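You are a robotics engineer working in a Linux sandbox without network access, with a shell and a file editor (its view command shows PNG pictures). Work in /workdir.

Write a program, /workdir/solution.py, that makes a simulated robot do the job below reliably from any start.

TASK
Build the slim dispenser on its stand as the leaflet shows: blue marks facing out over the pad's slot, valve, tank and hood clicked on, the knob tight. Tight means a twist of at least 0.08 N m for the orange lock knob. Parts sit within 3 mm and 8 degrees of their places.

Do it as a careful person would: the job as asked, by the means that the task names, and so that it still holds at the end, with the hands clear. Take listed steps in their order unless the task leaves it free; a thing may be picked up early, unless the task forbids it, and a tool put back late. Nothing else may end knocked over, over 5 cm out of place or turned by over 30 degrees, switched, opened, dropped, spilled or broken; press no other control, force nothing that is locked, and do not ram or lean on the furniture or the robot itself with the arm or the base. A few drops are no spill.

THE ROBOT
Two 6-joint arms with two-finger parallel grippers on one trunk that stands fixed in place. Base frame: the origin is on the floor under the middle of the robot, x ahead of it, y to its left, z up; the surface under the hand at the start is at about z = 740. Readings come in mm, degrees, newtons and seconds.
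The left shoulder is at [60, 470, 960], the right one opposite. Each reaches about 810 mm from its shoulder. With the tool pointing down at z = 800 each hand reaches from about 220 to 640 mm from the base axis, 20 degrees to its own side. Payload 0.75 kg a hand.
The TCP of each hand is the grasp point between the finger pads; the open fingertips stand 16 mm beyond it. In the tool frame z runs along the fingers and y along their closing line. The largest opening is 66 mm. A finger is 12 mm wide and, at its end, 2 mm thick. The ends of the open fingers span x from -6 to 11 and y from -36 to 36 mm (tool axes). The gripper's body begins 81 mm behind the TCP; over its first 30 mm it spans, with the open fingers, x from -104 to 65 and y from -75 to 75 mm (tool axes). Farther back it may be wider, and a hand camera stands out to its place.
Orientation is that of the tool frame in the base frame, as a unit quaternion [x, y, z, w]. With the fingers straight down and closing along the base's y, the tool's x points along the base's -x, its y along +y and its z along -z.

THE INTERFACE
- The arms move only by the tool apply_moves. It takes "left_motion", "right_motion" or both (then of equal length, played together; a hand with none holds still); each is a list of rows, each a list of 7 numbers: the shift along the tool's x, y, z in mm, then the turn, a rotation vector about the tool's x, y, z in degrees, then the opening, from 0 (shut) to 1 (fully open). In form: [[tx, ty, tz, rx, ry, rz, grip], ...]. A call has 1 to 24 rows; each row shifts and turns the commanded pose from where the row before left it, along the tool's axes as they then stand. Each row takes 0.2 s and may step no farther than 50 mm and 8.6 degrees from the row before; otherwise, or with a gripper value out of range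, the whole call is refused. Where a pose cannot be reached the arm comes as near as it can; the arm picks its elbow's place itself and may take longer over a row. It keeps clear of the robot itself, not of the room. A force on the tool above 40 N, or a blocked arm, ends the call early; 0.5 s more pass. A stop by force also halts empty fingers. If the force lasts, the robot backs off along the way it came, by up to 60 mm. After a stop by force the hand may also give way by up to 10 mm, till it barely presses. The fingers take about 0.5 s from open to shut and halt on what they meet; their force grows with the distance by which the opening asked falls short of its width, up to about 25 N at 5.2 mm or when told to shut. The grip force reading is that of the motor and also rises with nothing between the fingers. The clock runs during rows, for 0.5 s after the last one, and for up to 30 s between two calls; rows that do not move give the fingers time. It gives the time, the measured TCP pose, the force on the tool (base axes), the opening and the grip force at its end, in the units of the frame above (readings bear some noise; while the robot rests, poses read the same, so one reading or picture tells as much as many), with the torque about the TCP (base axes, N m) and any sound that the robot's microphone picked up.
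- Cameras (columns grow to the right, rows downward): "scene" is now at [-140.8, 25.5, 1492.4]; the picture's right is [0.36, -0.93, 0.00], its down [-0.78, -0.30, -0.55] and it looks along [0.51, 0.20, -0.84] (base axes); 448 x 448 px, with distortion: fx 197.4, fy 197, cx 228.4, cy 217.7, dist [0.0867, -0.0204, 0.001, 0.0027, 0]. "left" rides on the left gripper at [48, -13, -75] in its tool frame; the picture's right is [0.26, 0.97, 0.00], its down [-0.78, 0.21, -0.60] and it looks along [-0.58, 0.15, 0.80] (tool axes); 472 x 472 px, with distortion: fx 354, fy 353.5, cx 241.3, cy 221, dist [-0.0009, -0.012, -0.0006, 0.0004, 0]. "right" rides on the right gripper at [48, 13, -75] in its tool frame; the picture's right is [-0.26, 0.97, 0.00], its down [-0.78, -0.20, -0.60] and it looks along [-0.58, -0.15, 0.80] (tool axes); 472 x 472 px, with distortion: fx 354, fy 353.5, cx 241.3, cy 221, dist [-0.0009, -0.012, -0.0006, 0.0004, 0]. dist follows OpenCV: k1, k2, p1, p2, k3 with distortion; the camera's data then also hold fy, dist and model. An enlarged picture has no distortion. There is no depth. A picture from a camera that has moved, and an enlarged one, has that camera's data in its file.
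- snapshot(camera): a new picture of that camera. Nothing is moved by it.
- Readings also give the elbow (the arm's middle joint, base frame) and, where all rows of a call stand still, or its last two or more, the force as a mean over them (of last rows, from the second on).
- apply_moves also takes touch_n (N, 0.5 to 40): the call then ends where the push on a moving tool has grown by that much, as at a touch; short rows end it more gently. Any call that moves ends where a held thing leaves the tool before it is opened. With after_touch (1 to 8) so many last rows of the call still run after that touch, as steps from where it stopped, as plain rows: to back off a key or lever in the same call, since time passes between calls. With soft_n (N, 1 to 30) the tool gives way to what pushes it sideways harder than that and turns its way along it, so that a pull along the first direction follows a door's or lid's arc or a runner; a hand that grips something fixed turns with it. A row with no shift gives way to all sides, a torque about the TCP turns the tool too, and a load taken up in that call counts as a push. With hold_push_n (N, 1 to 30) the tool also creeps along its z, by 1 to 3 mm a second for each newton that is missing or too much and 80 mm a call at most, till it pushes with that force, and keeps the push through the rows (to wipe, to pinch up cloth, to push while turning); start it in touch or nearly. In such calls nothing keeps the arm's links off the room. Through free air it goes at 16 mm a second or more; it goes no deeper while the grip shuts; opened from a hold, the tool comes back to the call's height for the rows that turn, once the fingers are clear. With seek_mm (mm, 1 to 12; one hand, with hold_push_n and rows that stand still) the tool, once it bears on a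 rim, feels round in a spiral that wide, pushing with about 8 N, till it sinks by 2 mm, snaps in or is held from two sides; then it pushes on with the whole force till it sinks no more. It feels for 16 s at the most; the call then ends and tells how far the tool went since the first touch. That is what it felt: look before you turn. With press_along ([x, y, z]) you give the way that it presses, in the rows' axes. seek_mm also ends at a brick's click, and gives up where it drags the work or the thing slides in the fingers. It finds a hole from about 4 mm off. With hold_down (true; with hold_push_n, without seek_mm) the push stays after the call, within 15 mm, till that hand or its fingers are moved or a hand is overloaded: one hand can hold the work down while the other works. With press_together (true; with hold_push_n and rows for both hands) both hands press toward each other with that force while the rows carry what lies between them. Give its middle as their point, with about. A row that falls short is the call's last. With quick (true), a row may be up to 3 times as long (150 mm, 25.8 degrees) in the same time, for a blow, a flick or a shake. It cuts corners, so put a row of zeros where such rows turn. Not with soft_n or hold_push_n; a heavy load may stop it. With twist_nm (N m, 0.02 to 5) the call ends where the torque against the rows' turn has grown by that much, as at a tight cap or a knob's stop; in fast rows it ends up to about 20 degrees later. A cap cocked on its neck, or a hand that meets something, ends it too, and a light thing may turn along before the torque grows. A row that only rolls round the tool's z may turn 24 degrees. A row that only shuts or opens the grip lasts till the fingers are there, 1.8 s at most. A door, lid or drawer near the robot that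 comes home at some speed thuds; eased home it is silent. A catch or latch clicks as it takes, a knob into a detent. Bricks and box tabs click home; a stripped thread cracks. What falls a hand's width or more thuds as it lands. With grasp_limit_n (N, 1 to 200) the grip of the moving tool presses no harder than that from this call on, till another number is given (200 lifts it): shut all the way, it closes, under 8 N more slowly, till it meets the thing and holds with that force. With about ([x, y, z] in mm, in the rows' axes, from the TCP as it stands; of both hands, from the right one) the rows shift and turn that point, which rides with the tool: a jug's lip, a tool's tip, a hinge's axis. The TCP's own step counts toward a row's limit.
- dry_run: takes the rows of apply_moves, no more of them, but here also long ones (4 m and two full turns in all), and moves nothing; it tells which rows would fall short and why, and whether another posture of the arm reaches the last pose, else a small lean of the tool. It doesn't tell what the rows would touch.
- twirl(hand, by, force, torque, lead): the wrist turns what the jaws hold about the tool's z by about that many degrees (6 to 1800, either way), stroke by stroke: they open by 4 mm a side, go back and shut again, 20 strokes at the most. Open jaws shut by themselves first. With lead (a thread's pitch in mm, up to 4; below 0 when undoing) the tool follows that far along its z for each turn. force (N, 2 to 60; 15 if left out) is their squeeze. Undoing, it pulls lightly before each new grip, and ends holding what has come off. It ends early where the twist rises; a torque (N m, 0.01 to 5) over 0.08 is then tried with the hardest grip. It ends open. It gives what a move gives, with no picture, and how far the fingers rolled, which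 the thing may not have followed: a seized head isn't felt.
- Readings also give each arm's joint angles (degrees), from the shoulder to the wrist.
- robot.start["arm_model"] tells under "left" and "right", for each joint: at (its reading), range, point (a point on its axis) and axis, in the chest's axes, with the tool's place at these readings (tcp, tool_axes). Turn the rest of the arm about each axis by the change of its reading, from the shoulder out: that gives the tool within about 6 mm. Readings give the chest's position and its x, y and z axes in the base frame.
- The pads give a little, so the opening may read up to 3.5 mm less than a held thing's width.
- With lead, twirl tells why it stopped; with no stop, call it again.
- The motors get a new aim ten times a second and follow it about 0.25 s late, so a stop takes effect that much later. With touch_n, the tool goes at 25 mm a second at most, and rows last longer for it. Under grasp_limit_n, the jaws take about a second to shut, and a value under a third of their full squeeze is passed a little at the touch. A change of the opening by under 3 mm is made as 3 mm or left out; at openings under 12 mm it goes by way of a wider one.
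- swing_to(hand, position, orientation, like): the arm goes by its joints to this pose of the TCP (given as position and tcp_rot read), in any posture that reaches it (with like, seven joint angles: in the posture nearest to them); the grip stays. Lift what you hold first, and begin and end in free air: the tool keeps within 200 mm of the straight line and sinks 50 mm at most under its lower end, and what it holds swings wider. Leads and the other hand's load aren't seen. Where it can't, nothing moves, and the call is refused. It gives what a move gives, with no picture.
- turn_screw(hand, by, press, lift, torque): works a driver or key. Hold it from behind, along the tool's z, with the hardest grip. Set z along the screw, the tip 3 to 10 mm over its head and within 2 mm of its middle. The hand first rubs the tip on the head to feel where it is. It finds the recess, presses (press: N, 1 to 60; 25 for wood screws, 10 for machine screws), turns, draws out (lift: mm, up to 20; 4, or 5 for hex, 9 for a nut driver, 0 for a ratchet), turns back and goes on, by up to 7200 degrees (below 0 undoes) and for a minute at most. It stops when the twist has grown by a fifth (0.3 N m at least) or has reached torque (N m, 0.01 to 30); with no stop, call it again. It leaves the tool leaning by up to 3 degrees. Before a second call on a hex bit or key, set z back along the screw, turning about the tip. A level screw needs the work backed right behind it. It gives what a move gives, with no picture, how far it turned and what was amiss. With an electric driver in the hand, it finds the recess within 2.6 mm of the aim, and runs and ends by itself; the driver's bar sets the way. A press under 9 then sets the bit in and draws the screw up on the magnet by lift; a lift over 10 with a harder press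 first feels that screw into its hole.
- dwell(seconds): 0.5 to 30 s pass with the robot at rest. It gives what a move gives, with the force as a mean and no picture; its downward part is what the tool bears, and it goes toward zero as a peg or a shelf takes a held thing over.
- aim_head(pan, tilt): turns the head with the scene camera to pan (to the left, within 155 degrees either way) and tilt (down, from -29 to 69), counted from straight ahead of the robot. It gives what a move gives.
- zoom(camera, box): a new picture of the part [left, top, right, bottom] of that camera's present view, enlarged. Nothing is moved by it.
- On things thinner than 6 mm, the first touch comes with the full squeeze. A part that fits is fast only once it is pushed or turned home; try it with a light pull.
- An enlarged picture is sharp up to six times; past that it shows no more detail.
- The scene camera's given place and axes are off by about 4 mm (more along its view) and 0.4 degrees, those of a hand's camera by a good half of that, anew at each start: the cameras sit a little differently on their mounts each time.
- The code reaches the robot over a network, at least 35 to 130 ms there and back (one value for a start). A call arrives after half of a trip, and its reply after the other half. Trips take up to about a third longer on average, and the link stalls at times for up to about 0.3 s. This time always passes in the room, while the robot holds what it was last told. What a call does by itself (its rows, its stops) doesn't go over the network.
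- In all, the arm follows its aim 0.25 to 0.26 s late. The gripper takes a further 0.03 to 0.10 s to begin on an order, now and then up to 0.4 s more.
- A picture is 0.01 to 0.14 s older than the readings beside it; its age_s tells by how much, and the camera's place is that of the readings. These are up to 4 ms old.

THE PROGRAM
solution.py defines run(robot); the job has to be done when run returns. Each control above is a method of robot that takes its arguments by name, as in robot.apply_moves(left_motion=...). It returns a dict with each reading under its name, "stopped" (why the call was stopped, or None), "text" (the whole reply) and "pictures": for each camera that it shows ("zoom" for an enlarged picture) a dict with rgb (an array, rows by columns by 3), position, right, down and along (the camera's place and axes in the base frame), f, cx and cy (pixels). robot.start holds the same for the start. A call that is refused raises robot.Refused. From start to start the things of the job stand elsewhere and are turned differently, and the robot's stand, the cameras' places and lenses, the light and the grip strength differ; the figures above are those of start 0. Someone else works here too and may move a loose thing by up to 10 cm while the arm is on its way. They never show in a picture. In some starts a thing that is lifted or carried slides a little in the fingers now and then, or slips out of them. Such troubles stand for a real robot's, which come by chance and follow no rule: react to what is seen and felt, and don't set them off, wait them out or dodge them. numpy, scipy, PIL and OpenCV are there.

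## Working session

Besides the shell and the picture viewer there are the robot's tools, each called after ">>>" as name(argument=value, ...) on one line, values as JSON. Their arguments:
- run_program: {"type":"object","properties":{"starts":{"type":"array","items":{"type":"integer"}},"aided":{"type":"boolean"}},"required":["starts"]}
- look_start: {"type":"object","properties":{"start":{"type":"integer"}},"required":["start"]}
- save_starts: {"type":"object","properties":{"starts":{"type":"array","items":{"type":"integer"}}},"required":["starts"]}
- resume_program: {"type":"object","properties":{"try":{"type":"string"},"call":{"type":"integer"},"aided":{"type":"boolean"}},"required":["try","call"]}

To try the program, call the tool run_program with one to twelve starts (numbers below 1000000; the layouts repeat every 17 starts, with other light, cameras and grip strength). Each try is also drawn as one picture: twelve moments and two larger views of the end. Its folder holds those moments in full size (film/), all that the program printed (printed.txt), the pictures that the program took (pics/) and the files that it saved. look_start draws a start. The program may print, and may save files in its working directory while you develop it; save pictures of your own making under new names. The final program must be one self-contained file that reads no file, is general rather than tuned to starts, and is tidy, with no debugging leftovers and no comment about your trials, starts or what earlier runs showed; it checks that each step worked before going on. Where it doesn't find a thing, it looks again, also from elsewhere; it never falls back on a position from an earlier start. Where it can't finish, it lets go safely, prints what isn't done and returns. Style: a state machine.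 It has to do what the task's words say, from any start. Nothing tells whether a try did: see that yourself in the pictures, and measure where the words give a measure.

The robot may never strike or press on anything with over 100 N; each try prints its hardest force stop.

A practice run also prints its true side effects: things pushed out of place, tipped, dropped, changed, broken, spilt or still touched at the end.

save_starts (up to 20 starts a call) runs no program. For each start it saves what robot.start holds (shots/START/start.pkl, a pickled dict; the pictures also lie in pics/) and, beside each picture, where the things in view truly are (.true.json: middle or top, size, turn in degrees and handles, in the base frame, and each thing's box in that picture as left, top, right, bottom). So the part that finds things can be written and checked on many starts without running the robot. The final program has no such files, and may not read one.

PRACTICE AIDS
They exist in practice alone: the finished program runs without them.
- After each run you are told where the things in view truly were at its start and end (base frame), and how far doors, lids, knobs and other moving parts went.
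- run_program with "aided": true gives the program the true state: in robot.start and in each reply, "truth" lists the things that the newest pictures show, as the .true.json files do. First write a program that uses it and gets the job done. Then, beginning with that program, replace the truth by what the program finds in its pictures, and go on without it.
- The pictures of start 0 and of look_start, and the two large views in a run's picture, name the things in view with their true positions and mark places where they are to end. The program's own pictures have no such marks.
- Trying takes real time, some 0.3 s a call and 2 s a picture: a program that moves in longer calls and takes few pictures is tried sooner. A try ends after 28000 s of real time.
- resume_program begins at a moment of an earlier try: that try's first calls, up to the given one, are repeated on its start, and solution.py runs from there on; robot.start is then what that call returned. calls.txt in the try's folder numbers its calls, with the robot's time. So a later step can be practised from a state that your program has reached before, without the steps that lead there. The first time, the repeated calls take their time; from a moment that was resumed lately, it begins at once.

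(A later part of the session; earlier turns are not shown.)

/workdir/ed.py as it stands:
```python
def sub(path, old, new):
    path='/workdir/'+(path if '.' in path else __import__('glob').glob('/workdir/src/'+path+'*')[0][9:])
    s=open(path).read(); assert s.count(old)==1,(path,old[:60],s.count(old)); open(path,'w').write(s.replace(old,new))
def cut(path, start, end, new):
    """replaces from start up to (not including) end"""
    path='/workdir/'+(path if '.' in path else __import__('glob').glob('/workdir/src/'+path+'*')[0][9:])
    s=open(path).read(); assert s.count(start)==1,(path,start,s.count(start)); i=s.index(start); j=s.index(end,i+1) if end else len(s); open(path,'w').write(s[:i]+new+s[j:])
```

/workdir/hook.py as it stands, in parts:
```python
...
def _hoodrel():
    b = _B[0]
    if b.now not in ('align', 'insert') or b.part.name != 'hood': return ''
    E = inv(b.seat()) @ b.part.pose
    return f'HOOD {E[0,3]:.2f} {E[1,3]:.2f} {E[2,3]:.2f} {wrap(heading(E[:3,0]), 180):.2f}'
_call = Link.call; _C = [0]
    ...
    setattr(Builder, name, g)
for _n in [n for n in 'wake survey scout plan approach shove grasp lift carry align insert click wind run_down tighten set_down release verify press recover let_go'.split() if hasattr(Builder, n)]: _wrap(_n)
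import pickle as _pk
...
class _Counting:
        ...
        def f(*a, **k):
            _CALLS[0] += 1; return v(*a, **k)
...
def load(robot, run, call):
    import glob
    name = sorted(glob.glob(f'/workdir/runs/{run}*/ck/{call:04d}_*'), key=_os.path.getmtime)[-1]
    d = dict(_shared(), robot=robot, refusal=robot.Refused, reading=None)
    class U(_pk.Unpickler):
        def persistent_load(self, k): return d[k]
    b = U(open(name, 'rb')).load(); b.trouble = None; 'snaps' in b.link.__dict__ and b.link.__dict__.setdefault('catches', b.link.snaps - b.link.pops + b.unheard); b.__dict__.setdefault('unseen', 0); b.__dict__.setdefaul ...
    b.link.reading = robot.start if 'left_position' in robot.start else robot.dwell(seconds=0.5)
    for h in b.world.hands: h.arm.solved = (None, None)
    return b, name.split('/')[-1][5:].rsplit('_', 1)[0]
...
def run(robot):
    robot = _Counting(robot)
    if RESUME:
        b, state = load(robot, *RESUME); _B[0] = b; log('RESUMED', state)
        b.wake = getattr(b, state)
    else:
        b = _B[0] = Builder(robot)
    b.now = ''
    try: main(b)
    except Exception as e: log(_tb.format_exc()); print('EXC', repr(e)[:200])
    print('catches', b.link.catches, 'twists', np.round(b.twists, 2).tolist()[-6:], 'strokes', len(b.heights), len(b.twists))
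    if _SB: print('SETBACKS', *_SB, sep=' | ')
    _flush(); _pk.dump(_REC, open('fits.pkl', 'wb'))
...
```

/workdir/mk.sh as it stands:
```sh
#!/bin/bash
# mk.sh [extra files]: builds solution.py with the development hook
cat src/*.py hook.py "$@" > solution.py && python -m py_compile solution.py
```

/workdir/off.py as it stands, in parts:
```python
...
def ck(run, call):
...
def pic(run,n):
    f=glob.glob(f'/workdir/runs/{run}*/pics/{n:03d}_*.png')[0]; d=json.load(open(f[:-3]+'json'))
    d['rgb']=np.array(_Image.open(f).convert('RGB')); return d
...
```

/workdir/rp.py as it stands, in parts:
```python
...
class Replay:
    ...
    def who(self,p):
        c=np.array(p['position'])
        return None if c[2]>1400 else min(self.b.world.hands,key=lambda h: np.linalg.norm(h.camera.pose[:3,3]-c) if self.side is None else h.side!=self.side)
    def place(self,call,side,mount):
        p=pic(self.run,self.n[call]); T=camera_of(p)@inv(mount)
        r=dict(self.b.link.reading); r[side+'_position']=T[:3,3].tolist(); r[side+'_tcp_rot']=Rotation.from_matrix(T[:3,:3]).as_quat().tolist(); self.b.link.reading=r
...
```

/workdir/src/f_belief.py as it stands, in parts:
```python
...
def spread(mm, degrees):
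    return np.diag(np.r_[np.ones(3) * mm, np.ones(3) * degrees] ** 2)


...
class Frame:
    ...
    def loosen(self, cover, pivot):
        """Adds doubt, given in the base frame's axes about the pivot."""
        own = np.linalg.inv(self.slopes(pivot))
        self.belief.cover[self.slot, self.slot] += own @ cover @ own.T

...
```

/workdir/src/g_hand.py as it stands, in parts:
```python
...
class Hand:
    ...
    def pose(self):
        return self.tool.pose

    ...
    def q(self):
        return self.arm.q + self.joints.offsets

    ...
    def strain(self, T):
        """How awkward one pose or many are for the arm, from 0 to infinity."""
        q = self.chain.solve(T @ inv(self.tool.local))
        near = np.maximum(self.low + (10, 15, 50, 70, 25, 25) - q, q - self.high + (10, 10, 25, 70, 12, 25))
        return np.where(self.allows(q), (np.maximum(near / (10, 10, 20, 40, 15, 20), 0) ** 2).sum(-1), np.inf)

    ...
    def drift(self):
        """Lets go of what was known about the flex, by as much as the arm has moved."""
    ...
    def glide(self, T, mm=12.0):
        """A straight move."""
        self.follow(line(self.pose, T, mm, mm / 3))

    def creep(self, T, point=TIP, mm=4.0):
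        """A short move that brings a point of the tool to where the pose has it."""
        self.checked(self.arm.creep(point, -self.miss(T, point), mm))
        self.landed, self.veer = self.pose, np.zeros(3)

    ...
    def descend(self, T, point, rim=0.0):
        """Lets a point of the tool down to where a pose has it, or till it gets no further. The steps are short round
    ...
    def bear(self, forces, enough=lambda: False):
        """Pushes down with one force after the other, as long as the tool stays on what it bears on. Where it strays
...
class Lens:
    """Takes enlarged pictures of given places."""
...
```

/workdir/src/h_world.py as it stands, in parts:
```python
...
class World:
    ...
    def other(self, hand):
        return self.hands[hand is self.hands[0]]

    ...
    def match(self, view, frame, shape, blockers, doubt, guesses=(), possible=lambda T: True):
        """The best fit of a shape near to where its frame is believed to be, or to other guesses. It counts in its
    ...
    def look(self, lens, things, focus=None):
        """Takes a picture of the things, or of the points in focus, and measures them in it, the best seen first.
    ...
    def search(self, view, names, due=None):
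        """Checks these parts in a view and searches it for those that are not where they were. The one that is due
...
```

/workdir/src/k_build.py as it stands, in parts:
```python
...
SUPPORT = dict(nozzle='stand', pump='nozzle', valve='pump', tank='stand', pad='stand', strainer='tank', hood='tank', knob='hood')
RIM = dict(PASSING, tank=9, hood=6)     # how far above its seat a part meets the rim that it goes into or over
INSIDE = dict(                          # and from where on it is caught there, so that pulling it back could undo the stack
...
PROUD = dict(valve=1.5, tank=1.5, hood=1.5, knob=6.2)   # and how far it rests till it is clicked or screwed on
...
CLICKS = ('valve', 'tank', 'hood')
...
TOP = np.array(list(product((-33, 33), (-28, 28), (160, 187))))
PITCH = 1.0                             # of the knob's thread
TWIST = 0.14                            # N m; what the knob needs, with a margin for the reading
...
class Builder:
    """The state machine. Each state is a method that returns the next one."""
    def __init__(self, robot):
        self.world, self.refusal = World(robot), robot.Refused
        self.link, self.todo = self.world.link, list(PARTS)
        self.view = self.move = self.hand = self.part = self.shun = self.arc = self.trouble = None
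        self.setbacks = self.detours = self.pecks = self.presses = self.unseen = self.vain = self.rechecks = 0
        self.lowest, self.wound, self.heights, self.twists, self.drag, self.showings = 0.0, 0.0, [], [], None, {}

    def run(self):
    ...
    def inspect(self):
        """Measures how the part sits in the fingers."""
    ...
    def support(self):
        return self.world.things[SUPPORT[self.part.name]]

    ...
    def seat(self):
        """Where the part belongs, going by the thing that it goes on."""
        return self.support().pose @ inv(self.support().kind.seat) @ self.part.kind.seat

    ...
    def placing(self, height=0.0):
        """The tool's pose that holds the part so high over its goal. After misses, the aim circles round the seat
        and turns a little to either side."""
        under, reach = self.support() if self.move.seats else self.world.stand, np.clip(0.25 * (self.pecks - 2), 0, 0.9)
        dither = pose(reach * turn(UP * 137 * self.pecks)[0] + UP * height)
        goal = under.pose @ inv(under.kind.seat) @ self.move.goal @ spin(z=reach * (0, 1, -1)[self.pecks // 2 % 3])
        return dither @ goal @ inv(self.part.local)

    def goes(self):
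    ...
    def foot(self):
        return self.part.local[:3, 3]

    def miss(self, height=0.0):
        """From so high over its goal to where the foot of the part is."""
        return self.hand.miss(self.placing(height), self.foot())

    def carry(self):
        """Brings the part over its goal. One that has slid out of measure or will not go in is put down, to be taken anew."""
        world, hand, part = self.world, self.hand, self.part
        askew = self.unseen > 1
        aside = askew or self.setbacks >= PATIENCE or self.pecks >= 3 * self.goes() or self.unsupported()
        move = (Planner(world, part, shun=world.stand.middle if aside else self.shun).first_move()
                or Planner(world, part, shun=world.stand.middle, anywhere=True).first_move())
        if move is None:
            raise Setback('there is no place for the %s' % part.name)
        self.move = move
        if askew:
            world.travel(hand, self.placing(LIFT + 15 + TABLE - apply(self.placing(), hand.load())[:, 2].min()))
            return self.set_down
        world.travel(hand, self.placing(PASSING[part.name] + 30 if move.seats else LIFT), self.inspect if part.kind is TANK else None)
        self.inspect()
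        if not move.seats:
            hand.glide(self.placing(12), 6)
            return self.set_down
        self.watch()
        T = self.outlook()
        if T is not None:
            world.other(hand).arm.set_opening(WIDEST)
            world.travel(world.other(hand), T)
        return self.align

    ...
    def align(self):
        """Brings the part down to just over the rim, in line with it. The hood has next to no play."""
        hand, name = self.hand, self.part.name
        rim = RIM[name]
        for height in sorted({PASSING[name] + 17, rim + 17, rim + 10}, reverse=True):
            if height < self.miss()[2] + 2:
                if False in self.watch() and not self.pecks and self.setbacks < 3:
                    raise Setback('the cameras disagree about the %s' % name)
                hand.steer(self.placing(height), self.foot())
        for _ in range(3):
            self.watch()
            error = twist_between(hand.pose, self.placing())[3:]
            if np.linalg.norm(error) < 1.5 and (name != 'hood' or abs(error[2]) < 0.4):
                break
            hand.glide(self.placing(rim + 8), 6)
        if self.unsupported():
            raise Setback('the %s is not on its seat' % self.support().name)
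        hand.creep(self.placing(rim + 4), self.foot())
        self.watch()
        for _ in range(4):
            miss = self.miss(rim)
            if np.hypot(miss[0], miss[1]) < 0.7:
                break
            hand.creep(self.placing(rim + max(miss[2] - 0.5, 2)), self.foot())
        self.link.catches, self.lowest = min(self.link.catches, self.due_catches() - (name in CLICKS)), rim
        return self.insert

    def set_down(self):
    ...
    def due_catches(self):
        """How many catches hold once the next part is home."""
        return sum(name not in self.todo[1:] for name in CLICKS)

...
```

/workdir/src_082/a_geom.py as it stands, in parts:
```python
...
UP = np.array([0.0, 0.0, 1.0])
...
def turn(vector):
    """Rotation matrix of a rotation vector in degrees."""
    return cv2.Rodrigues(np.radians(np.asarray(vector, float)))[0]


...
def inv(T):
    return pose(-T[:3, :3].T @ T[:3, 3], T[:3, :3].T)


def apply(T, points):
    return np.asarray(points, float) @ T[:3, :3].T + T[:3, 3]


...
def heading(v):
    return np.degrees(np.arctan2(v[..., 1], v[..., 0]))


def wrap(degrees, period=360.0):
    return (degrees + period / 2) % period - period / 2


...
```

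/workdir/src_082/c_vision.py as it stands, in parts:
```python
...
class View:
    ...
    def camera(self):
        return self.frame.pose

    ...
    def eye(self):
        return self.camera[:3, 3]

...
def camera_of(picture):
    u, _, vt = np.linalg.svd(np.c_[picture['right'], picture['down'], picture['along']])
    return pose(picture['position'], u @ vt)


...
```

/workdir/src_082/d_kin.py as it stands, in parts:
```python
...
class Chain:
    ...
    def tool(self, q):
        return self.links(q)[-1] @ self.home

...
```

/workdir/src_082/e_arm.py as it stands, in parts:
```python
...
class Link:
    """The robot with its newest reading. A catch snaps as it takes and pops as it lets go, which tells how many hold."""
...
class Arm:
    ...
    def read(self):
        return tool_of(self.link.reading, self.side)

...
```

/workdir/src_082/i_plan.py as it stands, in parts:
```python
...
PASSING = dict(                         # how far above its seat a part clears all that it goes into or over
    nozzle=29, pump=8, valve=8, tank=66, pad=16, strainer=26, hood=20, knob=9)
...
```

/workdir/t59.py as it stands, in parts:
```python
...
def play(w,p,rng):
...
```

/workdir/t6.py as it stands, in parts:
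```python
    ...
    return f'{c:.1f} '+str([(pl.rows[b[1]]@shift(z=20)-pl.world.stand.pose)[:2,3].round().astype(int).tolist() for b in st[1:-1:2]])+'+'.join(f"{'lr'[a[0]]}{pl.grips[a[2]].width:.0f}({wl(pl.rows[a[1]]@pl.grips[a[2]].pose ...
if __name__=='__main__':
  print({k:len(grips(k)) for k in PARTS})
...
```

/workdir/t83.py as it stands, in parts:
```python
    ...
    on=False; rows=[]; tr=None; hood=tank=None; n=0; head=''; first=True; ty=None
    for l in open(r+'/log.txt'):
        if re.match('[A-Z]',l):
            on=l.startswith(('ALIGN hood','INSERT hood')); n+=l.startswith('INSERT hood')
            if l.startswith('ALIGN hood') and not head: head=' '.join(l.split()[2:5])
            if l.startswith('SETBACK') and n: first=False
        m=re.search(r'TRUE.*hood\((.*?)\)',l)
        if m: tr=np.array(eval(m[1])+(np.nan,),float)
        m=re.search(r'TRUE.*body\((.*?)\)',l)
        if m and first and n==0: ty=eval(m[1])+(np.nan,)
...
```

```bash
cd /workdir && cat > t84.py <<'EOF'
"""replay of the hood's alignment looks with a variant of the filter: python t84.py variant run..."""
import sys,re
exec(open('rp.py').read())
log=lambda *a: None
_flush=lambda: _SH.clear()
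World.match=_match; World.observe=_obs; World.rematch=_rm; Lens.view=_view
exec(open('var84.py').read())
ST={0:(420,90),4:(420,90),6:(420,90),8:(420,90),1:(520,-10),3:(520,-10),5:(520,-10),7:(470,140),10:(420,-10),11:(470,-60),13:(470,-60),12:(470,90)}
RUNS='070_start117 070_start121 070_start123 070_start128 072_start133 072_start134 072_start135 072_start142 083_start158 083_start159 083_start160 083_start161 083_start162 083_start163 083_start165 083_start166'.split()
def one(run, most=9):
    d='runs/'+run; s=int(run.split('start')[1]); st=np.array(ST.get(s%17,(470,40)),float)
    call=min(int(f.split('/')[-1][:4]) for f in glob.glob(d+'/ck/[0-9]*_align_hood*'))
    b=ck(run,call); R=Replay(b,run); w=b.world; h=b.hand; o=w.other(h)
    truth=[]; on=False; tr=None; last=None; ty=np.nan
    for l in open(d+'/log.txt'):
        if l.startswith('ALIGN hood'): on=True
        if on and l.startswith(('SETBACK','CLICK','RELEASE')): break
        m=re.search(r'TRUE.*hood\((.*?)\)',l)
        if m: tr=np.array(eval(m[1])+(np.nan,),float)
        m=re.search(r'TRUE.*body\((.*?)\)',l)
        if m and not on: ty=(eval(m[1])+(np.nan,))[4]
        m=re.match(r'\s+(\d+) (True|False|None)',l)
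        if m and on and m[1]!=last: last=m[1]; truth.append(tr)
    calls=[c for c in sorted(R.n) if c>call][:len(truth)]
    pics=[pic(run,R.n[c]) for c in calls[:most*5]]
    who=['s' if p['position'][2]>1400 else 'h' if np.linalg.norm(p['position']-h.camera.pose[:3,3])<np.linalg.norm(p['position']-o.camera.pose[:3,3]) else 'o' for p in pics]
    first=who.index('h'); mount=inv(h.arm.read)@camera_of(pics[first])
    groups=[]
    for i,c in enumerate(calls[:len(pics)]):
        if i and c==calls[i-1]+1: groups[-1].append(i)
        else: groups.append([i])
    rows=[]
    for g in groups[:most]:
        if 'h' not in [who[i] for i in g] or 'o' not in [who[i] for i in g]: continue
        R.place(calls[next(i for i in g if who[i]=='h')],h.side,mount)
        by={k:[pics[i] for i in g if who[i]==k] for k in 'sho'}
        Link.zoom=lambda link,camera,box: (lambda q: q.pop(0) if len(q)>1 else q[0])(by['s' if camera=='scene' else 'h' if camera==h.side else 'o'])
        if who[g[0]]=='h': b.support().loosen(spread(0.3, 0.1), b.support().middle); b.inspect()
        b.watch()
        E=inv(b.seat())@b.part.pose; c=apply(E,UP*17); tr=truth[g[-1]]
        if E[2,3]<25: rows.append([*(c[:2]-(tr[:2]-st)),c[2]-17-(tr[2]-935),wrap(heading(E[:3,0])-(tr[4]-ty),180)])
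    return np.array(rows)
if __name__=='__main__':
    VARIANT(sys.argv[1]); out=[]
    for run in sys.argv[2:] or RUNS:
        a=one(run); out.append(a.mean(0)); print(run[4:],len(a),a.mean(0),'sd',a.std(0),flush=True)
    print(sys.argv[1],'RMS',np.round(np.sqrt(np.nanmean(np.array(out)**2,0)),2).tolist())
EOF
cat > var84.py <<'EOF'
def VARIANT(v):
    if v=='base': return
    def watch(self):
        world, part = self.world, self.part
        site = np.r_[part.corners, apply(world.stand.pose, TOP)]
        things = [part, self.support(), world.stand]
        h,o=self.hand,world.other(self.hand)
        if 'L' in v: h.drift(); h.tool.loosen(spread(1.0,0.2),part.middle)
        if 'T' in v: self.support().loosen(spread(0.5,0.1),self.support().middle)
        if 'n' not in v: world.look(world.head, things)
        world.look(h.lens, things[:1] if 'p' in v else things[:2] if 's' in v else things)
        if 'O' in v: o.tool.loosen(spread(1.0,0.2),part.middle)
        world.look(o.lens, things)
    Builder.watch=watch
EOF
export OMP_NUM_THREADS=1 OPENBLAS_NUM_THREADS=1; (time python t84.py base > /tmp/o1 2>&1) & python t84.py Lp > /tmp/o2 2>&1; wait; paste /tmp/o1 /tmp/o2 | cut -c1-170
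```

```text
start117 7 [-0.5 -0.1  0.3  nan] sd [0.3 0.4 0.3 nan]	start117 7 [-1.7 -2.9  2.3  nan] sd [0.3 0.5 0.5 nan]
start121 7 [-1.6 -1.2  0.9  nan] sd [0.6 0.5 0.6 nan]	start121 7 [-2.  -2.4  1.1  nan] sd [0.5 0.5 0.5 nan]
start123 7 [-0.1 -0.7  0.   nan] sd [0.4 0.2 0.3 nan]	start123 7 [ 0.5 -0.3 -0.9  nan] sd [0.4 0.4 0.6 nan]
start128 6 [ 0.2  0.5 -0.2  nan] sd [0.4 0.2 0.5 nan]	start128 6 [-1.9 -4.1  2.4  nan] sd [0.1 0.5 0.4 nan]
start133 7 [-0.  -0.4  0.1  0.5] sd [0.2 0.3 0.4 0.3]	start133 7 [-0.3 -0.5 -0.4  0.7] sd [0.2 0.4 0.3 0.3]
start134 7 [ 0.7  0.8 -1.4 -0.2] sd [0.4 0.4 0.5 0.2]	start134 7 [ 0.7  0.6 -1.7 -0.3] sd [0.3 0.3 0.5 0.3]
start135 6 [ 0.6  0.3 -0.7 -0.5] sd [0.4 0.4 0.3 0.2]	start135 7 [ 1.   0.5 -1.5 -0.6] sd [0.3 0.3 0.4 0.1]
start142 7 [ 0.3 -0.5 -1.1  0.1] sd [0.6 0.6 0.3 0.1]	start142 7 [ 0.7 -0.3 -1.6  0.3] sd [0.4 0.5 0.3 0.1]
start158 7 [-0.9 -1.2  0.3 -0.7] sd [0.3 0.4 0.3 0.4]	start158 7 [-1.6 -2.3  1.6 -0.3] sd [0.2 0.5 0.7 0.4]
start159 7 [ 1.  -0.1 -2.2  0.4] sd [0.6 0.4 1.  0.2]	start159 7 [ 0.3 -0.4 -1.8  0.6] sd [0.4 0.3 1.3 0.2]
start160 7 [-0.3 -1.3 -0.8 -0.3] sd [0.4 0.7 0.6 0.3]	start160 7 [-0.  -0.9 -1.3 -0.2] sd [0.3 0.6 0.5 0.4]
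start161 7 [ 0.2 -0.5  0.2 -0.8] sd [0.4 0.4 0.6 0.3]	start161 7 [ 0.4 -0.4 -0.6 -0.7] sd [0.4 0.5 0.6 0.3]
start162 7 [-0.1 -0.3  0.1 -0.1] sd [0.1 0.3 0.4 0.4]	start162 7 [-2.  -4.   3.1 -0.2] sd [0.5 1.  1.2 0.4]
start163 7 [-2.4 -1.9  1.2  0.7] sd [1.6 0.5 0.8 0.3]	start163 7 [-0.4 -0.   1.1  0.3] sd [0.9 0.8 0.4 0.2]
start165 7 [ 0.3  0.  -0.1 -0.2] sd [0.4 0.4 0.4 0.3]	start165 7 [ 0.7  0.3 -0.7 -0.2] sd [0.2 0.4 0.4 0.3]
start166 7 [ 1.4 -3.  -5.8  0.7] sd [0.5 0.7 1.3 0.5]	start166 7 [ 0.9 -0.8 -2.   0.6] sd [0.3 0.4 0.4 0.3]
base RMS [0.92, 1.1, 1.68, 0.5]	Lp RMS [1.15, 1.86, 1.67, 0.47]
real	2m31.823s
user	2m23.591s
sys	0m6.498s
```

```bash
cd /workdir && cp -r src src_083 && cat > e1.py <<'EOF'
from ed import *
sub('k', "RIM = dict(PASSING, tank=9, hood=6) ", "RIM = dict(PASSING, tank=9, hood=6) ")
sub('k', """        self.setbacks = self.detours = self.pecks = self.presses = self.unseen = self.vain = self.rechecks = 0
""", """        self.setbacks = self.detours = self.pecks = self.presses = self.unseen = self.vain = self.rechecks = 0
        self.cant = np.eye(4)
""")
sub('k', "        return dither @ goal @ inv(self.part.local)\n", "        return dither @ goal @ self.cant @ inv(self.part.local)\n")
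sub('k', """        self.move = move
        if askew:""", """        self.move, self.cant = move, np.eye(4)
        if askew:""")
sub('k', '''        """Brings the part down to just over the rim, in line with it. The hood has next to no play."""
        hand, name = self.hand, self.part.name
        rim = RIM[name]
''', '''        """Brings the part down to just over the rim, in line with it. The hood is held aslant and a little aside."""
        hand, name = self.hand, self.part.name
        rim = RIM[name] + 3 * (name == 'hood')
        if name == 'hood':
            self.cant = np.eye(4)
            strains = [hand.strain(self.placing(rim) @ self.part.local @ cant @ inv(self.part.local)) for cant in CANTS]
            self.cant = CANTS[np.argsort(strains)[self.pecks % max(np.isfinite(strains).sum(), 1)]]
''')
sub('k', """        self.link.catches, self.lowest = min(self.link.catches, self.due_catches() - (name in CLICKS)), rim
        return self.insert
""", '''        self.link.catches, self.lowest = min(self.link.catches, self.due_catches() - (name in CLICKS)), RIM[name]
        return self.hook if name == 'hood' else self.insert

    def hook(self):
        """The hood has less play than the arm has error. So its low corner goes down beside the step of the tank and is
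        drawn against it, which brings the two in line; then the hood is lowered and levelled."""
        hand, hover = self.hand, RIM['hood'] + 1.5
        hand.arm.touching = True
        for _ in range(3):
            if self.miss(hover)[2] > 0.7:
                hand.creep(self.placing(hover), self.foot())
        self.cant = pose(-1.55 * self.cant[:3, 3]) @ self.cant
        hand.creep(self.placing(min(self.miss()[2], hover)), self.foot())
        hand.descend(self.placing(4), self.foot(), hover + 2)
        self.cant = np.eye(4)
        hand.glide(self.placing(max(self.miss()[2] - 2.5, PROUD['hood'])), 6)
        return self.insert
''')
sub('k', "PITCH = 1.0 ", """CANTS = [pose((2.2 * x, 2.2 * y, 0), turn((-4.6 * y, 3.8 * x, 0))) for x, y in product((-1, 1), repeat=2)]     # a corner down and out
PITCH = 1.0 """)
sub('hook.py', "b.__dict__.setdefault('lowest', 30.0);", "b.__dict__.setdefault('lowest', 30.0); b.__dict__.setdefault('cant', np.eye(4));")
sub('hook.py', "carry align insert click", "carry align hook insert click")
sub('hook.py', "not in ('align', 'insert') or", "not in ('align', 'hook', 'insert') or")
sub('hook.py', "{wrap(heading(E[:3,0]), 180):.2f}'", "{wrap(heading(E[:3,0]), 180):.2f} tilt{np.degrees(E[:2,2])}'")
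EOF
python e1.py; grep -n "^def pose" -A8 src/a_geom.py; grep -n "^def turn(" -A4 src/a_geom.py; for s in 158 159 165 166; do ls runs/083_start$s/ck | grep "^[0-9].*align_hood" | head -1; done
cat > x7.py <<'EOF'
RESUME=('083_start159',458)
def main(b):
    res=[]
    def again(self):
        res.append(self.pecks); log('IN', self.pecks, self.link.catches)
        if len(res)>=8: raise _Stop
        self.hand.bear((0,)); self.hand.creep(self.placing(14), self.foot()); self.hand.arm.touching=False; self.pecks=0
        return self.align
    Builder.click=again
    def stop(self): raise _Stop
    Builder.recover=stop
    try: b.run()
    except _Stop: pass
    print('misses before each success', res, 'then', b.pecks)
EOF
./mk.sh x7.py
```

```text
34:def pose(position=(0, 0, 0), rotation=None):
35-    T = np.eye(4)
36-    T[:3, 3] = position
37-    if rotation is not None:
38-        T[:3, :3] = rotation
39-    return T
40-
41-
42-def spin(x=0.0, y=0.0, z=0.0):
18:def turn(vector):
19-    """Rotation matrix of a rotation vector in degrees."""
20-    return cv2.Rodrigues(np.radians(np.asarray(vector, float)))[0]
21-
22-
0487_align_hood.pkl
0458_align_hood.pkl
0516_align_hood.pkl
0535_align_hood.pkl
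```

>>> resume_program(try="083_start159", call=458, aided=true)

```text
start 159: the program ran to its end; ended at 736 s after 240 calls; force stops 0; side effects: sd hood is still touched; picture: runs/084_start159/film.png
truly, at the start (base frame, mm): white nozzle middle [253.0, 210.0, 760.0], turned -94.0 degrees; blue pump middle [325.0, -100.0, 784.0], turned -90.0 degrees; grey push pad middle [435.0, -55.0, 775.0], turned -90.0 degrees; yellow strainer middle [500.0, 15.0, 758.0], turned 102.0 degrees; red valve middle [325.0, -150.0, 776.0], turned -90.0 degrees; dispenser tank body middle [282.0, 368.0, 768.0], turned 73.0 degrees; tank hood middle [336.0, 216.0, 757.0], turned -122.0 degrees; orange lock knob middle [321.0, 37.0, 747.0], turned -151.0 degrees; dispenser leaflet middle [639.0, 90.0, 873.0], turned -90.0 degrees; blue cartridge middle [400.0, 570.0, 772.0], turned -90.0 degrees
truly, at the end (base frame, mm): grey push pad middle [379.0, 90.0, 807.0], turned -90.0 degrees; dispenser tank body middle [420.0, 90.0, 853.0], turned -91.0 degrees; tank hood middle [420.0, 91.0, 937.0], turned 89.0 degrees; orange lock knob middle [321.0, 37.0, 747.0], turned -151.0 degrees; dispenser leaflet middle [639.0, 90.0, 873.0], turned -90.0 degrees
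truly, parts that move: light switch rocker turns from -7 (shut) to 7 (open) degrees: 7 at the start, 7 to 7 on the way, 7 at the end
misses before each success [0, 0, 1, 0, 0, 0, 0, 0] then 0
catches 1 twists [] strokes 0 0
```

```bash
cd /workdir && cat > lg.sh <<'EOF'
#!/bin/bash
grep -a "^  t\|^[A-Z]\|TRUE" runs/$1*/log.txt | sed 's/ at\[[^]]*\]//; s/ lag\[[^]]*\]//; s/ w[0-9.]* / /; s/ cpu.*//; s/  */ /g' | cut -c1-130
EOF
chmod +x lg.sh; ./lg.sh 084 | awk '/^ALIGN/{p=0} /^HOOK/{p=1} p' | head -100
```

```text
HOOK
 t565 l2 F[ 0.9 -1.2 0.3] HOOD -1.42 3.06 7.94 -0.34 tilt[-4.4 5. ]
 t566 l2 F[-3.1 4.3 -0.3] HOOD 0.91 -0.45 7.57 -0.40 tilt[-3.9 4.6]
 t567 l2 F[1.4 0.3 2.9] HOOD 1.11 -0.48 4.41 -0.33 tilt[-4.1 4.7]
 t568 l1 F[0.9 0.4 7. ] HOOD 1.33 -0.54 4.12 -0.34 tilt[-4.2 4.8]
 t569 l1 F[1.4 0.5 9.1] HOOD 1.47 -0.55 3.95 -0.35 tilt[-4.4 5. ]
 t570 l4 F[-1.9 1.3 -0.3] HOOD 0.74 0.48 2.03 -0.10 tilt[ 0.2 -0.2]
INSERT hood [0.9 2. 0.3] 2
 t571 l1 F[-1.5 1.6 0.4] HOOD 1.11 -0.07 1.98 0.23 tilt[-0.1 -0.1]
 t572 l1 F[-2.9 4.2 1.7] HOOD 1.21 -0.07 1.88 0.23 tilt[-0.1 -0.1]
 t573 l4 F[ 1.1 -1.3 10.9] HOOD 1.16 -0.36 1.23 0.11 tilt[-0.2 -0.2]
 TRUE hood(421, 90, 936, 2, 91)
IN 0 2
 t576 l4 F[-0.9 0.3 3.7] HOOD -0.05 -0.06 1.52 -0.03 tilt[ 0.4 -0.6]
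 t578 l4 F[-3. 3. -0.7] HOOD 0.47 -0.57 16.22 -0.05 tilt[ 0.4 -0.6]
HOOK
 t586 l2 F[-0.2 -2.1 1.5] HOOD -1.89 2.92 7.14 -0.03 tilt[-3.8 5.1]
 t587 l2 F[-4.4 4.8 -0.5] HOOD 0.37 -0.46 8.47 -0.07 tilt[-3.4 5. ]
 t588 l1 F[-2.5 2.7 -0.7] heard: pop HOOD 1.45 -1.85 6.79 0.03 tilt[-3.5 5.1]
 t589 l1 F[ 1. -0.8 6.1] HOOD 1.63 -1.98 6.76 -0.09 tilt[-3.9 5.3]
 t590 l4 F[-2.5 3.9 -0.8] HOOD 0.87 1.10 4.32 0.14 tilt[-0.2 0. ]
INSERT hood [1.4 4.3 0.3] 1
 t591 l1 F[-3. 3.3 -0.9] HOOD 0.64 0.95 3.91 0.15 tilt[-0.1 -0.1]
 t592 l1 F[-3. 4.1 -1.3] HOOD 1.12 0.43 2.82 0.14 tilt[-0.1 -0.1]
 t592 l1 F[-1.8 2.2 0.2] HOOD 1.74 -0.23 3.13 0.14 tilt[-0.2 0. ]
 t594 l4 F[ 0.5 -0.6 9.8] HOOD 2.16 0.23 2.47 0.03 tilt[-0.2 -0.2]
 TRUE body(421, 90, 853, 1, -90) hood(422, 91, 937, 1, 91)
IN 0 1
 t597 l4 F[-0.8 0.8 0.3] HOOD 0.57 0.09 2.13 0.43 tilt[ 0.3 -0.3]
 t598 l3 F[-3.1 1.4 -0.4] HOOD 0.88 -1.09 17.01 0.53 tilt[ 0.3 -0.2]
HOOK
 t606 l2 F[ 1.8 -2.2 0.5] HOOD -1.99 2.63 7.81 -0.61 tilt[-4.5 5.2]
 t607 l2 F[-3.3 2.8 -1.4] HOOD 0.61 -0.43 7.18 -0.58 tilt[-4.4 5.2]
 t608 l2 F[-3.9 3.2 2.6] HOOD 2.29 -2.05 7.38 -0.56 tilt[-4.5 5.4]
 t610 l4 F[-2.2 2.8 -0.1] HOOD 0.18 -0.77 6.78 -0.29 tilt[-0.5 0.3]
INSERT hood [0.8 6.8 0.6] 1
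 t610 l1 F[-0.9 1.7 0.2] HOOD 0.18 -0.57 6.78 -0.29 tilt[-0.5 0.3]
 t611 l1 F[-1.2 1.4 0.4] HOOD 0.00 -0.33 6.90 -0.29 tilt[-0.5 0.2]
 t612 l4 F[-0.9 -1.2 10. ] HOOD -0.66 -0.95 6.52 -0.41 tilt[-0.6 0.2]
 TRUE body(420, 89, 853, 0, -90) hood(420, 90, 942, 1, 90)
 TRUE body(420, 90, 853, 0, -90)
 t616 l4 F[ 1.6 -2.6 2. ] HOOD 0.57 0.01 6.48 -0.07 tilt[-0.5 0.6]
 t617 l2 F[-0.5 1.1 -2.2] HOOD -0.98 1.20 9.04 -0.01 tilt[-0.1 0.3]
HOOK
 t626 l1 F[ 3.4 -2.9 0.6] HOOD 2.27 2.34 7.98 -0.21 tilt[3. 5.3]
 t626 l2 F[ 2.4 -1.3 0.3] HOOD -0.36 -0.50 7.57 -0.46 tilt[3. 5.4]
 t628 l2 F[ 3.7 -1. 3. ] HOOD 0.25 -1.11 4.89 -0.28 tilt[2.7 5.7]
 t628 l1 F[ 3.2 -0.8 5.5] HOOD 0.76 -0.98 4.86 -0.30 tilt[2.4 5.8]
 t630 l4 F[-3.1 2.2 -0.6] HOOD -0.91 0.97 2.03 0.07 tilt[ 0.2 -0. ]
INSERT hood [1.3 2. 0.2] 1
 t630 l1 F[-3. 2.8 0.2] HOOD -0.12 0.75 1.73 0.08 tilt[ 0.2 -0. ]
 t631 l1 F[-3. 3.6 1.4] HOOD 0.31 0.33 1.66 0.08 tilt[ 0.1 -0. ]
 t632 l4 F[ 0. -1.6 8.9] HOOD 0.64 0.88 1.37 0.07 tilt[-0.2 -0.2]
 TRUE body(420, 90, 853, 0, -90) hood(420, 90, 937, 0, 90)
 TRUE hood(420, 91, 937, 0, 90)
IN 1 1
 t636 l4 F[ 1.5 -1.9 2.3] HOOD -0.25 0.39 0.69 0.12 tilt[-0. -0.5]
 t637 l4 F[-2.3 1.7 -1.3] HOOD 0.02 -0.22 16.12 0.13 tilt[ 0.2 -0.5]
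HOOK
 t646 l2 F[ 0.3 -0.7 0.7] HOOD -1.26 2.03 8.63 0.32 tilt[-4.2 5.4]
 t647 l1 F[ 1.3 -0.6 0.1] HOOD -1.38 2.12 7.63 0.31 tilt[-4.2 5.4]
 t648 l2 F[-2.5 3.2 -1.1] HOOD 1.31 -0.89 6.68 0.24 tilt[-3.9 5. ]
 t649 l1 F[-0.6 1.8 0. ] HOOD 1.88 -1.81 5.28 0.24 tilt[-3.9 5. ]
 t650 l1 F[ 1.4 -1.3 6.3] HOOD 1.01 -1.05 4.60 0.32 tilt[-4. 5.1]
 t651 l4 F[-3. 2.4 -1.7] HOOD 0.59 1.10 2.57 -0.06 tilt[-0.1 -0.1]
INSERT hood [1.2 2.6 0.1] 1
 t652 l1 F[-3.4 3.3 0.6] HOOD 0.99 0.44 0.73 -0.05 tilt[ 0.1 -0.2]
 t652 l1 F[-3.5 3.3 1.4] HOOD 1.42 -0.12 0.84 -0.06 tilt[ 0. -0.1]
 t653 l1 F[-3.5 3.8 1.2] HOOD 2.05 -0.65 0.88 -0.05 tilt[-0.1 -0.1]
 t655 l4 F[-0.3 0. 10. ] HOOD 2.46 -0.31 0.30 -0.05 tilt[-0.1 -0.2]
 TRUE body(421, 90, 853, 0, -90) hood(422, 90, 937, 0, 90)
IN 0 1
 t658 l4 F[-1. 0.1 2. ] HOOD 0.49 -0.15 0.61 0.11 tilt[-0.4 -0.4]
 t659 l4 F[-2.2 1.9 -1.3] HOOD 1.38 -0.33 15.15 0.10 tilt[-0.5 -0.6]
HOOK
 t668 l2 F[ 1.9 -2.6 0.6] HOOD -1.99 2.25 8.90 -0.01 tilt[-3.9 5.1]
 t668 l1 F[ 2.1 -2. -0.3] HOOD -1.62 2.21 7.49 -0.03 tilt[-3.9 5.2]
 t670 l2 F[-2.7 2.4 -1.5] HOOD 1.06 0.31 6.61 -0.13 tilt[-4. 5.3]
 t670 l1 F[-3.3 3.5 1.8] HOOD 1.64 -0.54 6.39 -0.01 tilt[-4. 5.4]
 t672 l4 F[-3.4 3.7 -0.2] HOOD 1.00 0.30 6.48 -0.26 tilt[-0.4 0.2]
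INSERT hood [1. 6.5 0.5] 1
 t672 l1 F[-2.5 1.5 1.4] HOOD 0.60 -0.92 6.18 -0.25 tilt[-0.4 0.2]
 t673 l1 F[-1.9 2.8 -0.3] HOOD -0.00 -0.12 6.39 -0.24 tilt[-0.3 -0. ]
 t674 l4 F[ 0.2 -1.8 5.7] HOOD -0.30 1.35 1.65 -0.28 tilt[-0.2 -0.5]
 TRUE hood(420, 91, 937, 0, 90)
IN 0 1
 t678 l4 F[ 0.9 -1.3 0.6] HOOD 0.12 0.44 1.05 -0.08 tilt[-0.3 -1. ]
 t679 l4 F[-1.8 2.7 -1. ] HOOD 0.76 0.10 15.49 -0.09 tilt[-0.3 -1.2]
HOOK
 t688 l2 F[ 1.7 -2.8 -0.2] HOOD -2.67 2.07 8.04 0.45 tilt[-4.2 5. ]
 t689 l2 F[-2.7 3.9 -1.1] HOOD 0.31 -1.26 7.44 0.36 tilt[-4.3 5.2]
 t690 l2 F[ 1.3 -0.1 6.9] HOOD 0.46 -2.25 5.79 0.34 tilt[-4.5 5.3]
 t691 l4 F[-3.1 3.2 -1.1] HOOD -0.12 -0.59 3.31 -0.13 tilt[0.1 0.1]
INSERT hood [0.6 3.3 0.2] 1
 t692 l1 F[-2.7 3.3 -1.3] HOOD 0.14 -0.84 2.10 -0.12 tilt[ 0.2 -0.1]
 t693 l1 F[-1.6 2.6 0.1] HOOD 0.58 -1.47 1.93 -0.24 tilt[ 0.1 -0.1]
 t694 l1 F[-1.4 2. -0.5] HOOD 0.34 -1.26 1.90 -0.23 tilt[ 0.2 -0.1]
 t695 l4 F[-0.6 -0.4 7.5] HOOD 1.34 -0.60 1.41 -0.23 tilt[-0. -0.3]
 TRUE body(421, 90, 853, 1, -90) hood(422, 90, 937, 1, 89)
IN 0 1
```

```bash
cd /workdir && grep -c "heard: pop" runs/083*/log.txt | tr '\n' ' '; cat > e1.py <<'EOF'
from ed import *
sub('k', "pose(-1.55 * self.cant[:3, 3])", "pose(-1.4 * self.cant[:3, 3])")
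sub('hook.py', """    if RESUME:
        b, state = load(robot, *RESUME)""", """    if RESUME:
        which = RESUME
        if isinstance(RESUME, list):
            import glob
            which = min(RESUME, key=lambda r: abs(_pk.load(open(glob.glob(f'/workdir/runs/{r[0]}*/ck/r{r[1]:04d}_*')[0], 'rb'))['t'] - robot.start['t']))
        b, state = load(robot, *which)""")
sub('x7.py', "RESUME=('083_start159',458)", "RESUME=[('083_start159',458),('083_start158',487),('083_start165',516),('083_start166',535)]")
EOF
python e1.py; ./mk.sh x7.py; for r in 158:487 159:458 165:516 166:535; do sed -n "${r#*:}p" runs/083_start${r%:*}/calls.txt; done
```

```text
runs/083_start156/log.txt:1 runs/083_start157/log.txt:2 runs/083_start158/log.txt:4 runs/083_start159/log.txt:1 runs/083_start160/log.txt:3 runs/083_start161/log.txt:1 runs/083_start162/log.txt:1 runs/083_start163/log.txt:3 runs/083_start164/log.txt:2 runs/083_start165/log.txt:3 runs/083_start166/log.txt:2 runs/083_start167/log.txt:2 487 586.6 s apply_moves
458 552.6 s apply_moves
516 643.7 s apply_moves
535 638.2 s apply_moves
```

>>> resume_program(try="083_start158", call=487, aided=true)

```text
start 158: the program ran to its end; ended at 822 s after 285 calls; force stops 0; side effects: sd hood is still touched; picture: runs/085_start158/film.png
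truly, at the start (base frame, mm): white nozzle middle [510.0, -242.0, 760.0], turned 144.0 degrees; blue pump middle [425.0, -200.0, 784.0], turned -90.0 degrees; grey push pad middle [535.0, -155.0, 775.0], turned -90.0 degrees; yellow strainer middle [701.0, 288.0, 758.0], turned 122.0 degrees; red valve middle [425.0, -250.0, 776.0], turned -90.0 degrees; dispenser tank body middle [387.0, 56.0, 768.0], turned -179.0 degrees; tank hood middle [405.0, 367.0, 757.0], turned 54.0 degrees; orange lock knob middle [513.0, 100.0, 747.0], turned 19.0 degrees; dispenser leaflet middle [700.0, 9.0, 873.0], turned -95.0 degrees
truly, at the end (base frame, mm): grey push pad middle [478.0, -10.0, 808.0], turned -91.0 degrees; yellow strainer middle [519.0, -10.0, 920.0], turned 46.0 degrees; dispenser tank body middle [520.0, -10.0, 853.0], turned -89.0 degrees; tank hood middle [519.0, -10.0, 949.0], turned -89.0 degrees; orange lock knob middle [513.0, 100.0, 747.0], turned 19.0 degrees; dispenser leaflet middle [700.0, 9.0, 873.0], turned -95.0 degrees; light switch rocker middle [885.0, -150.0, 1193.0], turned to 7.0 degrees (shut -7.0, open 7.0)
truly, parts that move: light switch rocker turns from -7 (shut) to 7 (open) degrees: 7 at the start, 7 to 7 on the way, 7 at the end
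misses before each success [0] then 8
catches 1 twists [] strokes 0 0
SETBACKS | slid hood 0.61>0.86 10mm | slid hood 0.66>0.78 7mm | slid hood 0.71>0.84 4mm | slid hood 0.75>0.87 6mm | slid hood 0.55>0.78 6mm | slid hood 0.69>0.81 3mm | insert:the hood does not go in
```

>>> resume_program(try="083_start165", call=516, aided=true)

```text
start 165: the program ran to its end; ended at 985 s after 444 calls; force stops 0; side effects: sd hood is still touched; picture: runs/086_start165/film.png
truly, at the start (base frame, mm): white nozzle middle [385.0, 29.0, 760.0], turned -54.0 degrees; blue pump middle [375.0, -100.0, 784.0], turned -90.0 degrees; grey push pad middle [485.0, -55.0, 775.0], turned -90.0 degrees; yellow strainer middle [293.0, 82.0, 758.0], turned -106.0 degrees; red valve middle [375.0, -150.0, 776.0], turned -90.0 degrees; dispenser tank body middle [467.0, 187.0, 768.0], turned 12.0 degrees; tank hood middle [325.0, 230.0, 757.0], turned -51.0 degrees; orange lock knob middle [448.0, 282.0, 747.0], turned -150.0 degrees; dispenser leaflet middle [695.0, 79.0, 873.0], turned -89.0 degrees
truly, at the end (base frame, mm): white nozzle middle [471.0, 90.0, 782.0], turned -52.0 degrees; grey push pad middle [428.0, 90.0, 807.0], turned -90.0 degrees; dispenser tank body middle [470.0, 90.0, 852.0], turned -90.0 degrees; tank hood middle [470.0, 89.0, 936.0], turned -90.0 degrees; orange lock knob middle [448.0, 282.0, 747.0], turned -150.0 degrees; dispenser leaflet middle [695.0, 79.0, 873.0], turned -89.0 degrees
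truly, parts that move: light switch rocker turns from -7 (shut) to 7 (open) degrees: 7 at the start, 7 to 7 on the way, 7 at the end
misses before each success [2, 0, 0, 1, 1, 1, 1, 1] then 1
catches 2 twists [] strokes 0 0
```

>>> resume_program(try="083_start166", call=535, aided=true)

```text
start 166: the program ran to its end; ended at 866 s after 305 calls; force stops 0; side effects: sd hood is still touched; picture: runs/087_start166/film.png
truly, at the start (base frame, mm): white nozzle middle [401.0, 98.0, 760.0], turned 37.0 degrees; blue pump middle [375.0, -250.0, 784.0], turned -90.0 degrees; grey push pad middle [485.0, -205.0, 775.0], turned -90.0 degrees; yellow strainer middle [327.0, 112.0, 758.0], turned 143.0 degrees; red valve middle [375.0, -300.0, 776.0], turned -90.0 degrees; dispenser tank body middle [509.0, 171.0, 768.0], turned -54.0 degrees; tank hood middle [324.0, 209.0, 757.0], turned 133.0 degrees; orange lock knob middle [496.0, 45.0, 747.0], turned 81.0 degrees; dispenser leaflet middle [689.0, -60.0, 873.0], turned -90.0 degrees; blue cartridge middle [450.0, 420.0, 772.0], turned -90.0 degrees
truly, at the end (base frame, mm): white nozzle middle [470.0, -60.0, 782.0], turned -7.0 degrees; grey push pad middle [429.0, -60.0, 807.0], turned -90.0 degrees; yellow strainer middle [469.0, -59.0, 920.0], turned 67.0 degrees; dispenser tank body middle [470.0, -60.0, 853.0], turned -90.0 degrees; tank hood middle [469.0, -56.0, 942.0], turned 89.0 degrees; orange lock knob middle [496.0, 45.0, 747.0], turned 81.0 degrees; dispenser leaflet middle [689.0, -60.0, 873.0], turned -90.0 degrees
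truly, parts that move: light switch rocker turns from -7 (shut) to 7 (open) degrees: 7 at the start, 7 to 7 on the way, 7 at the end
misses before each success [0, 0, 1, 0, 0, 1, 0, 0] then 0
catches 1 twists [] strokes 0 0
```

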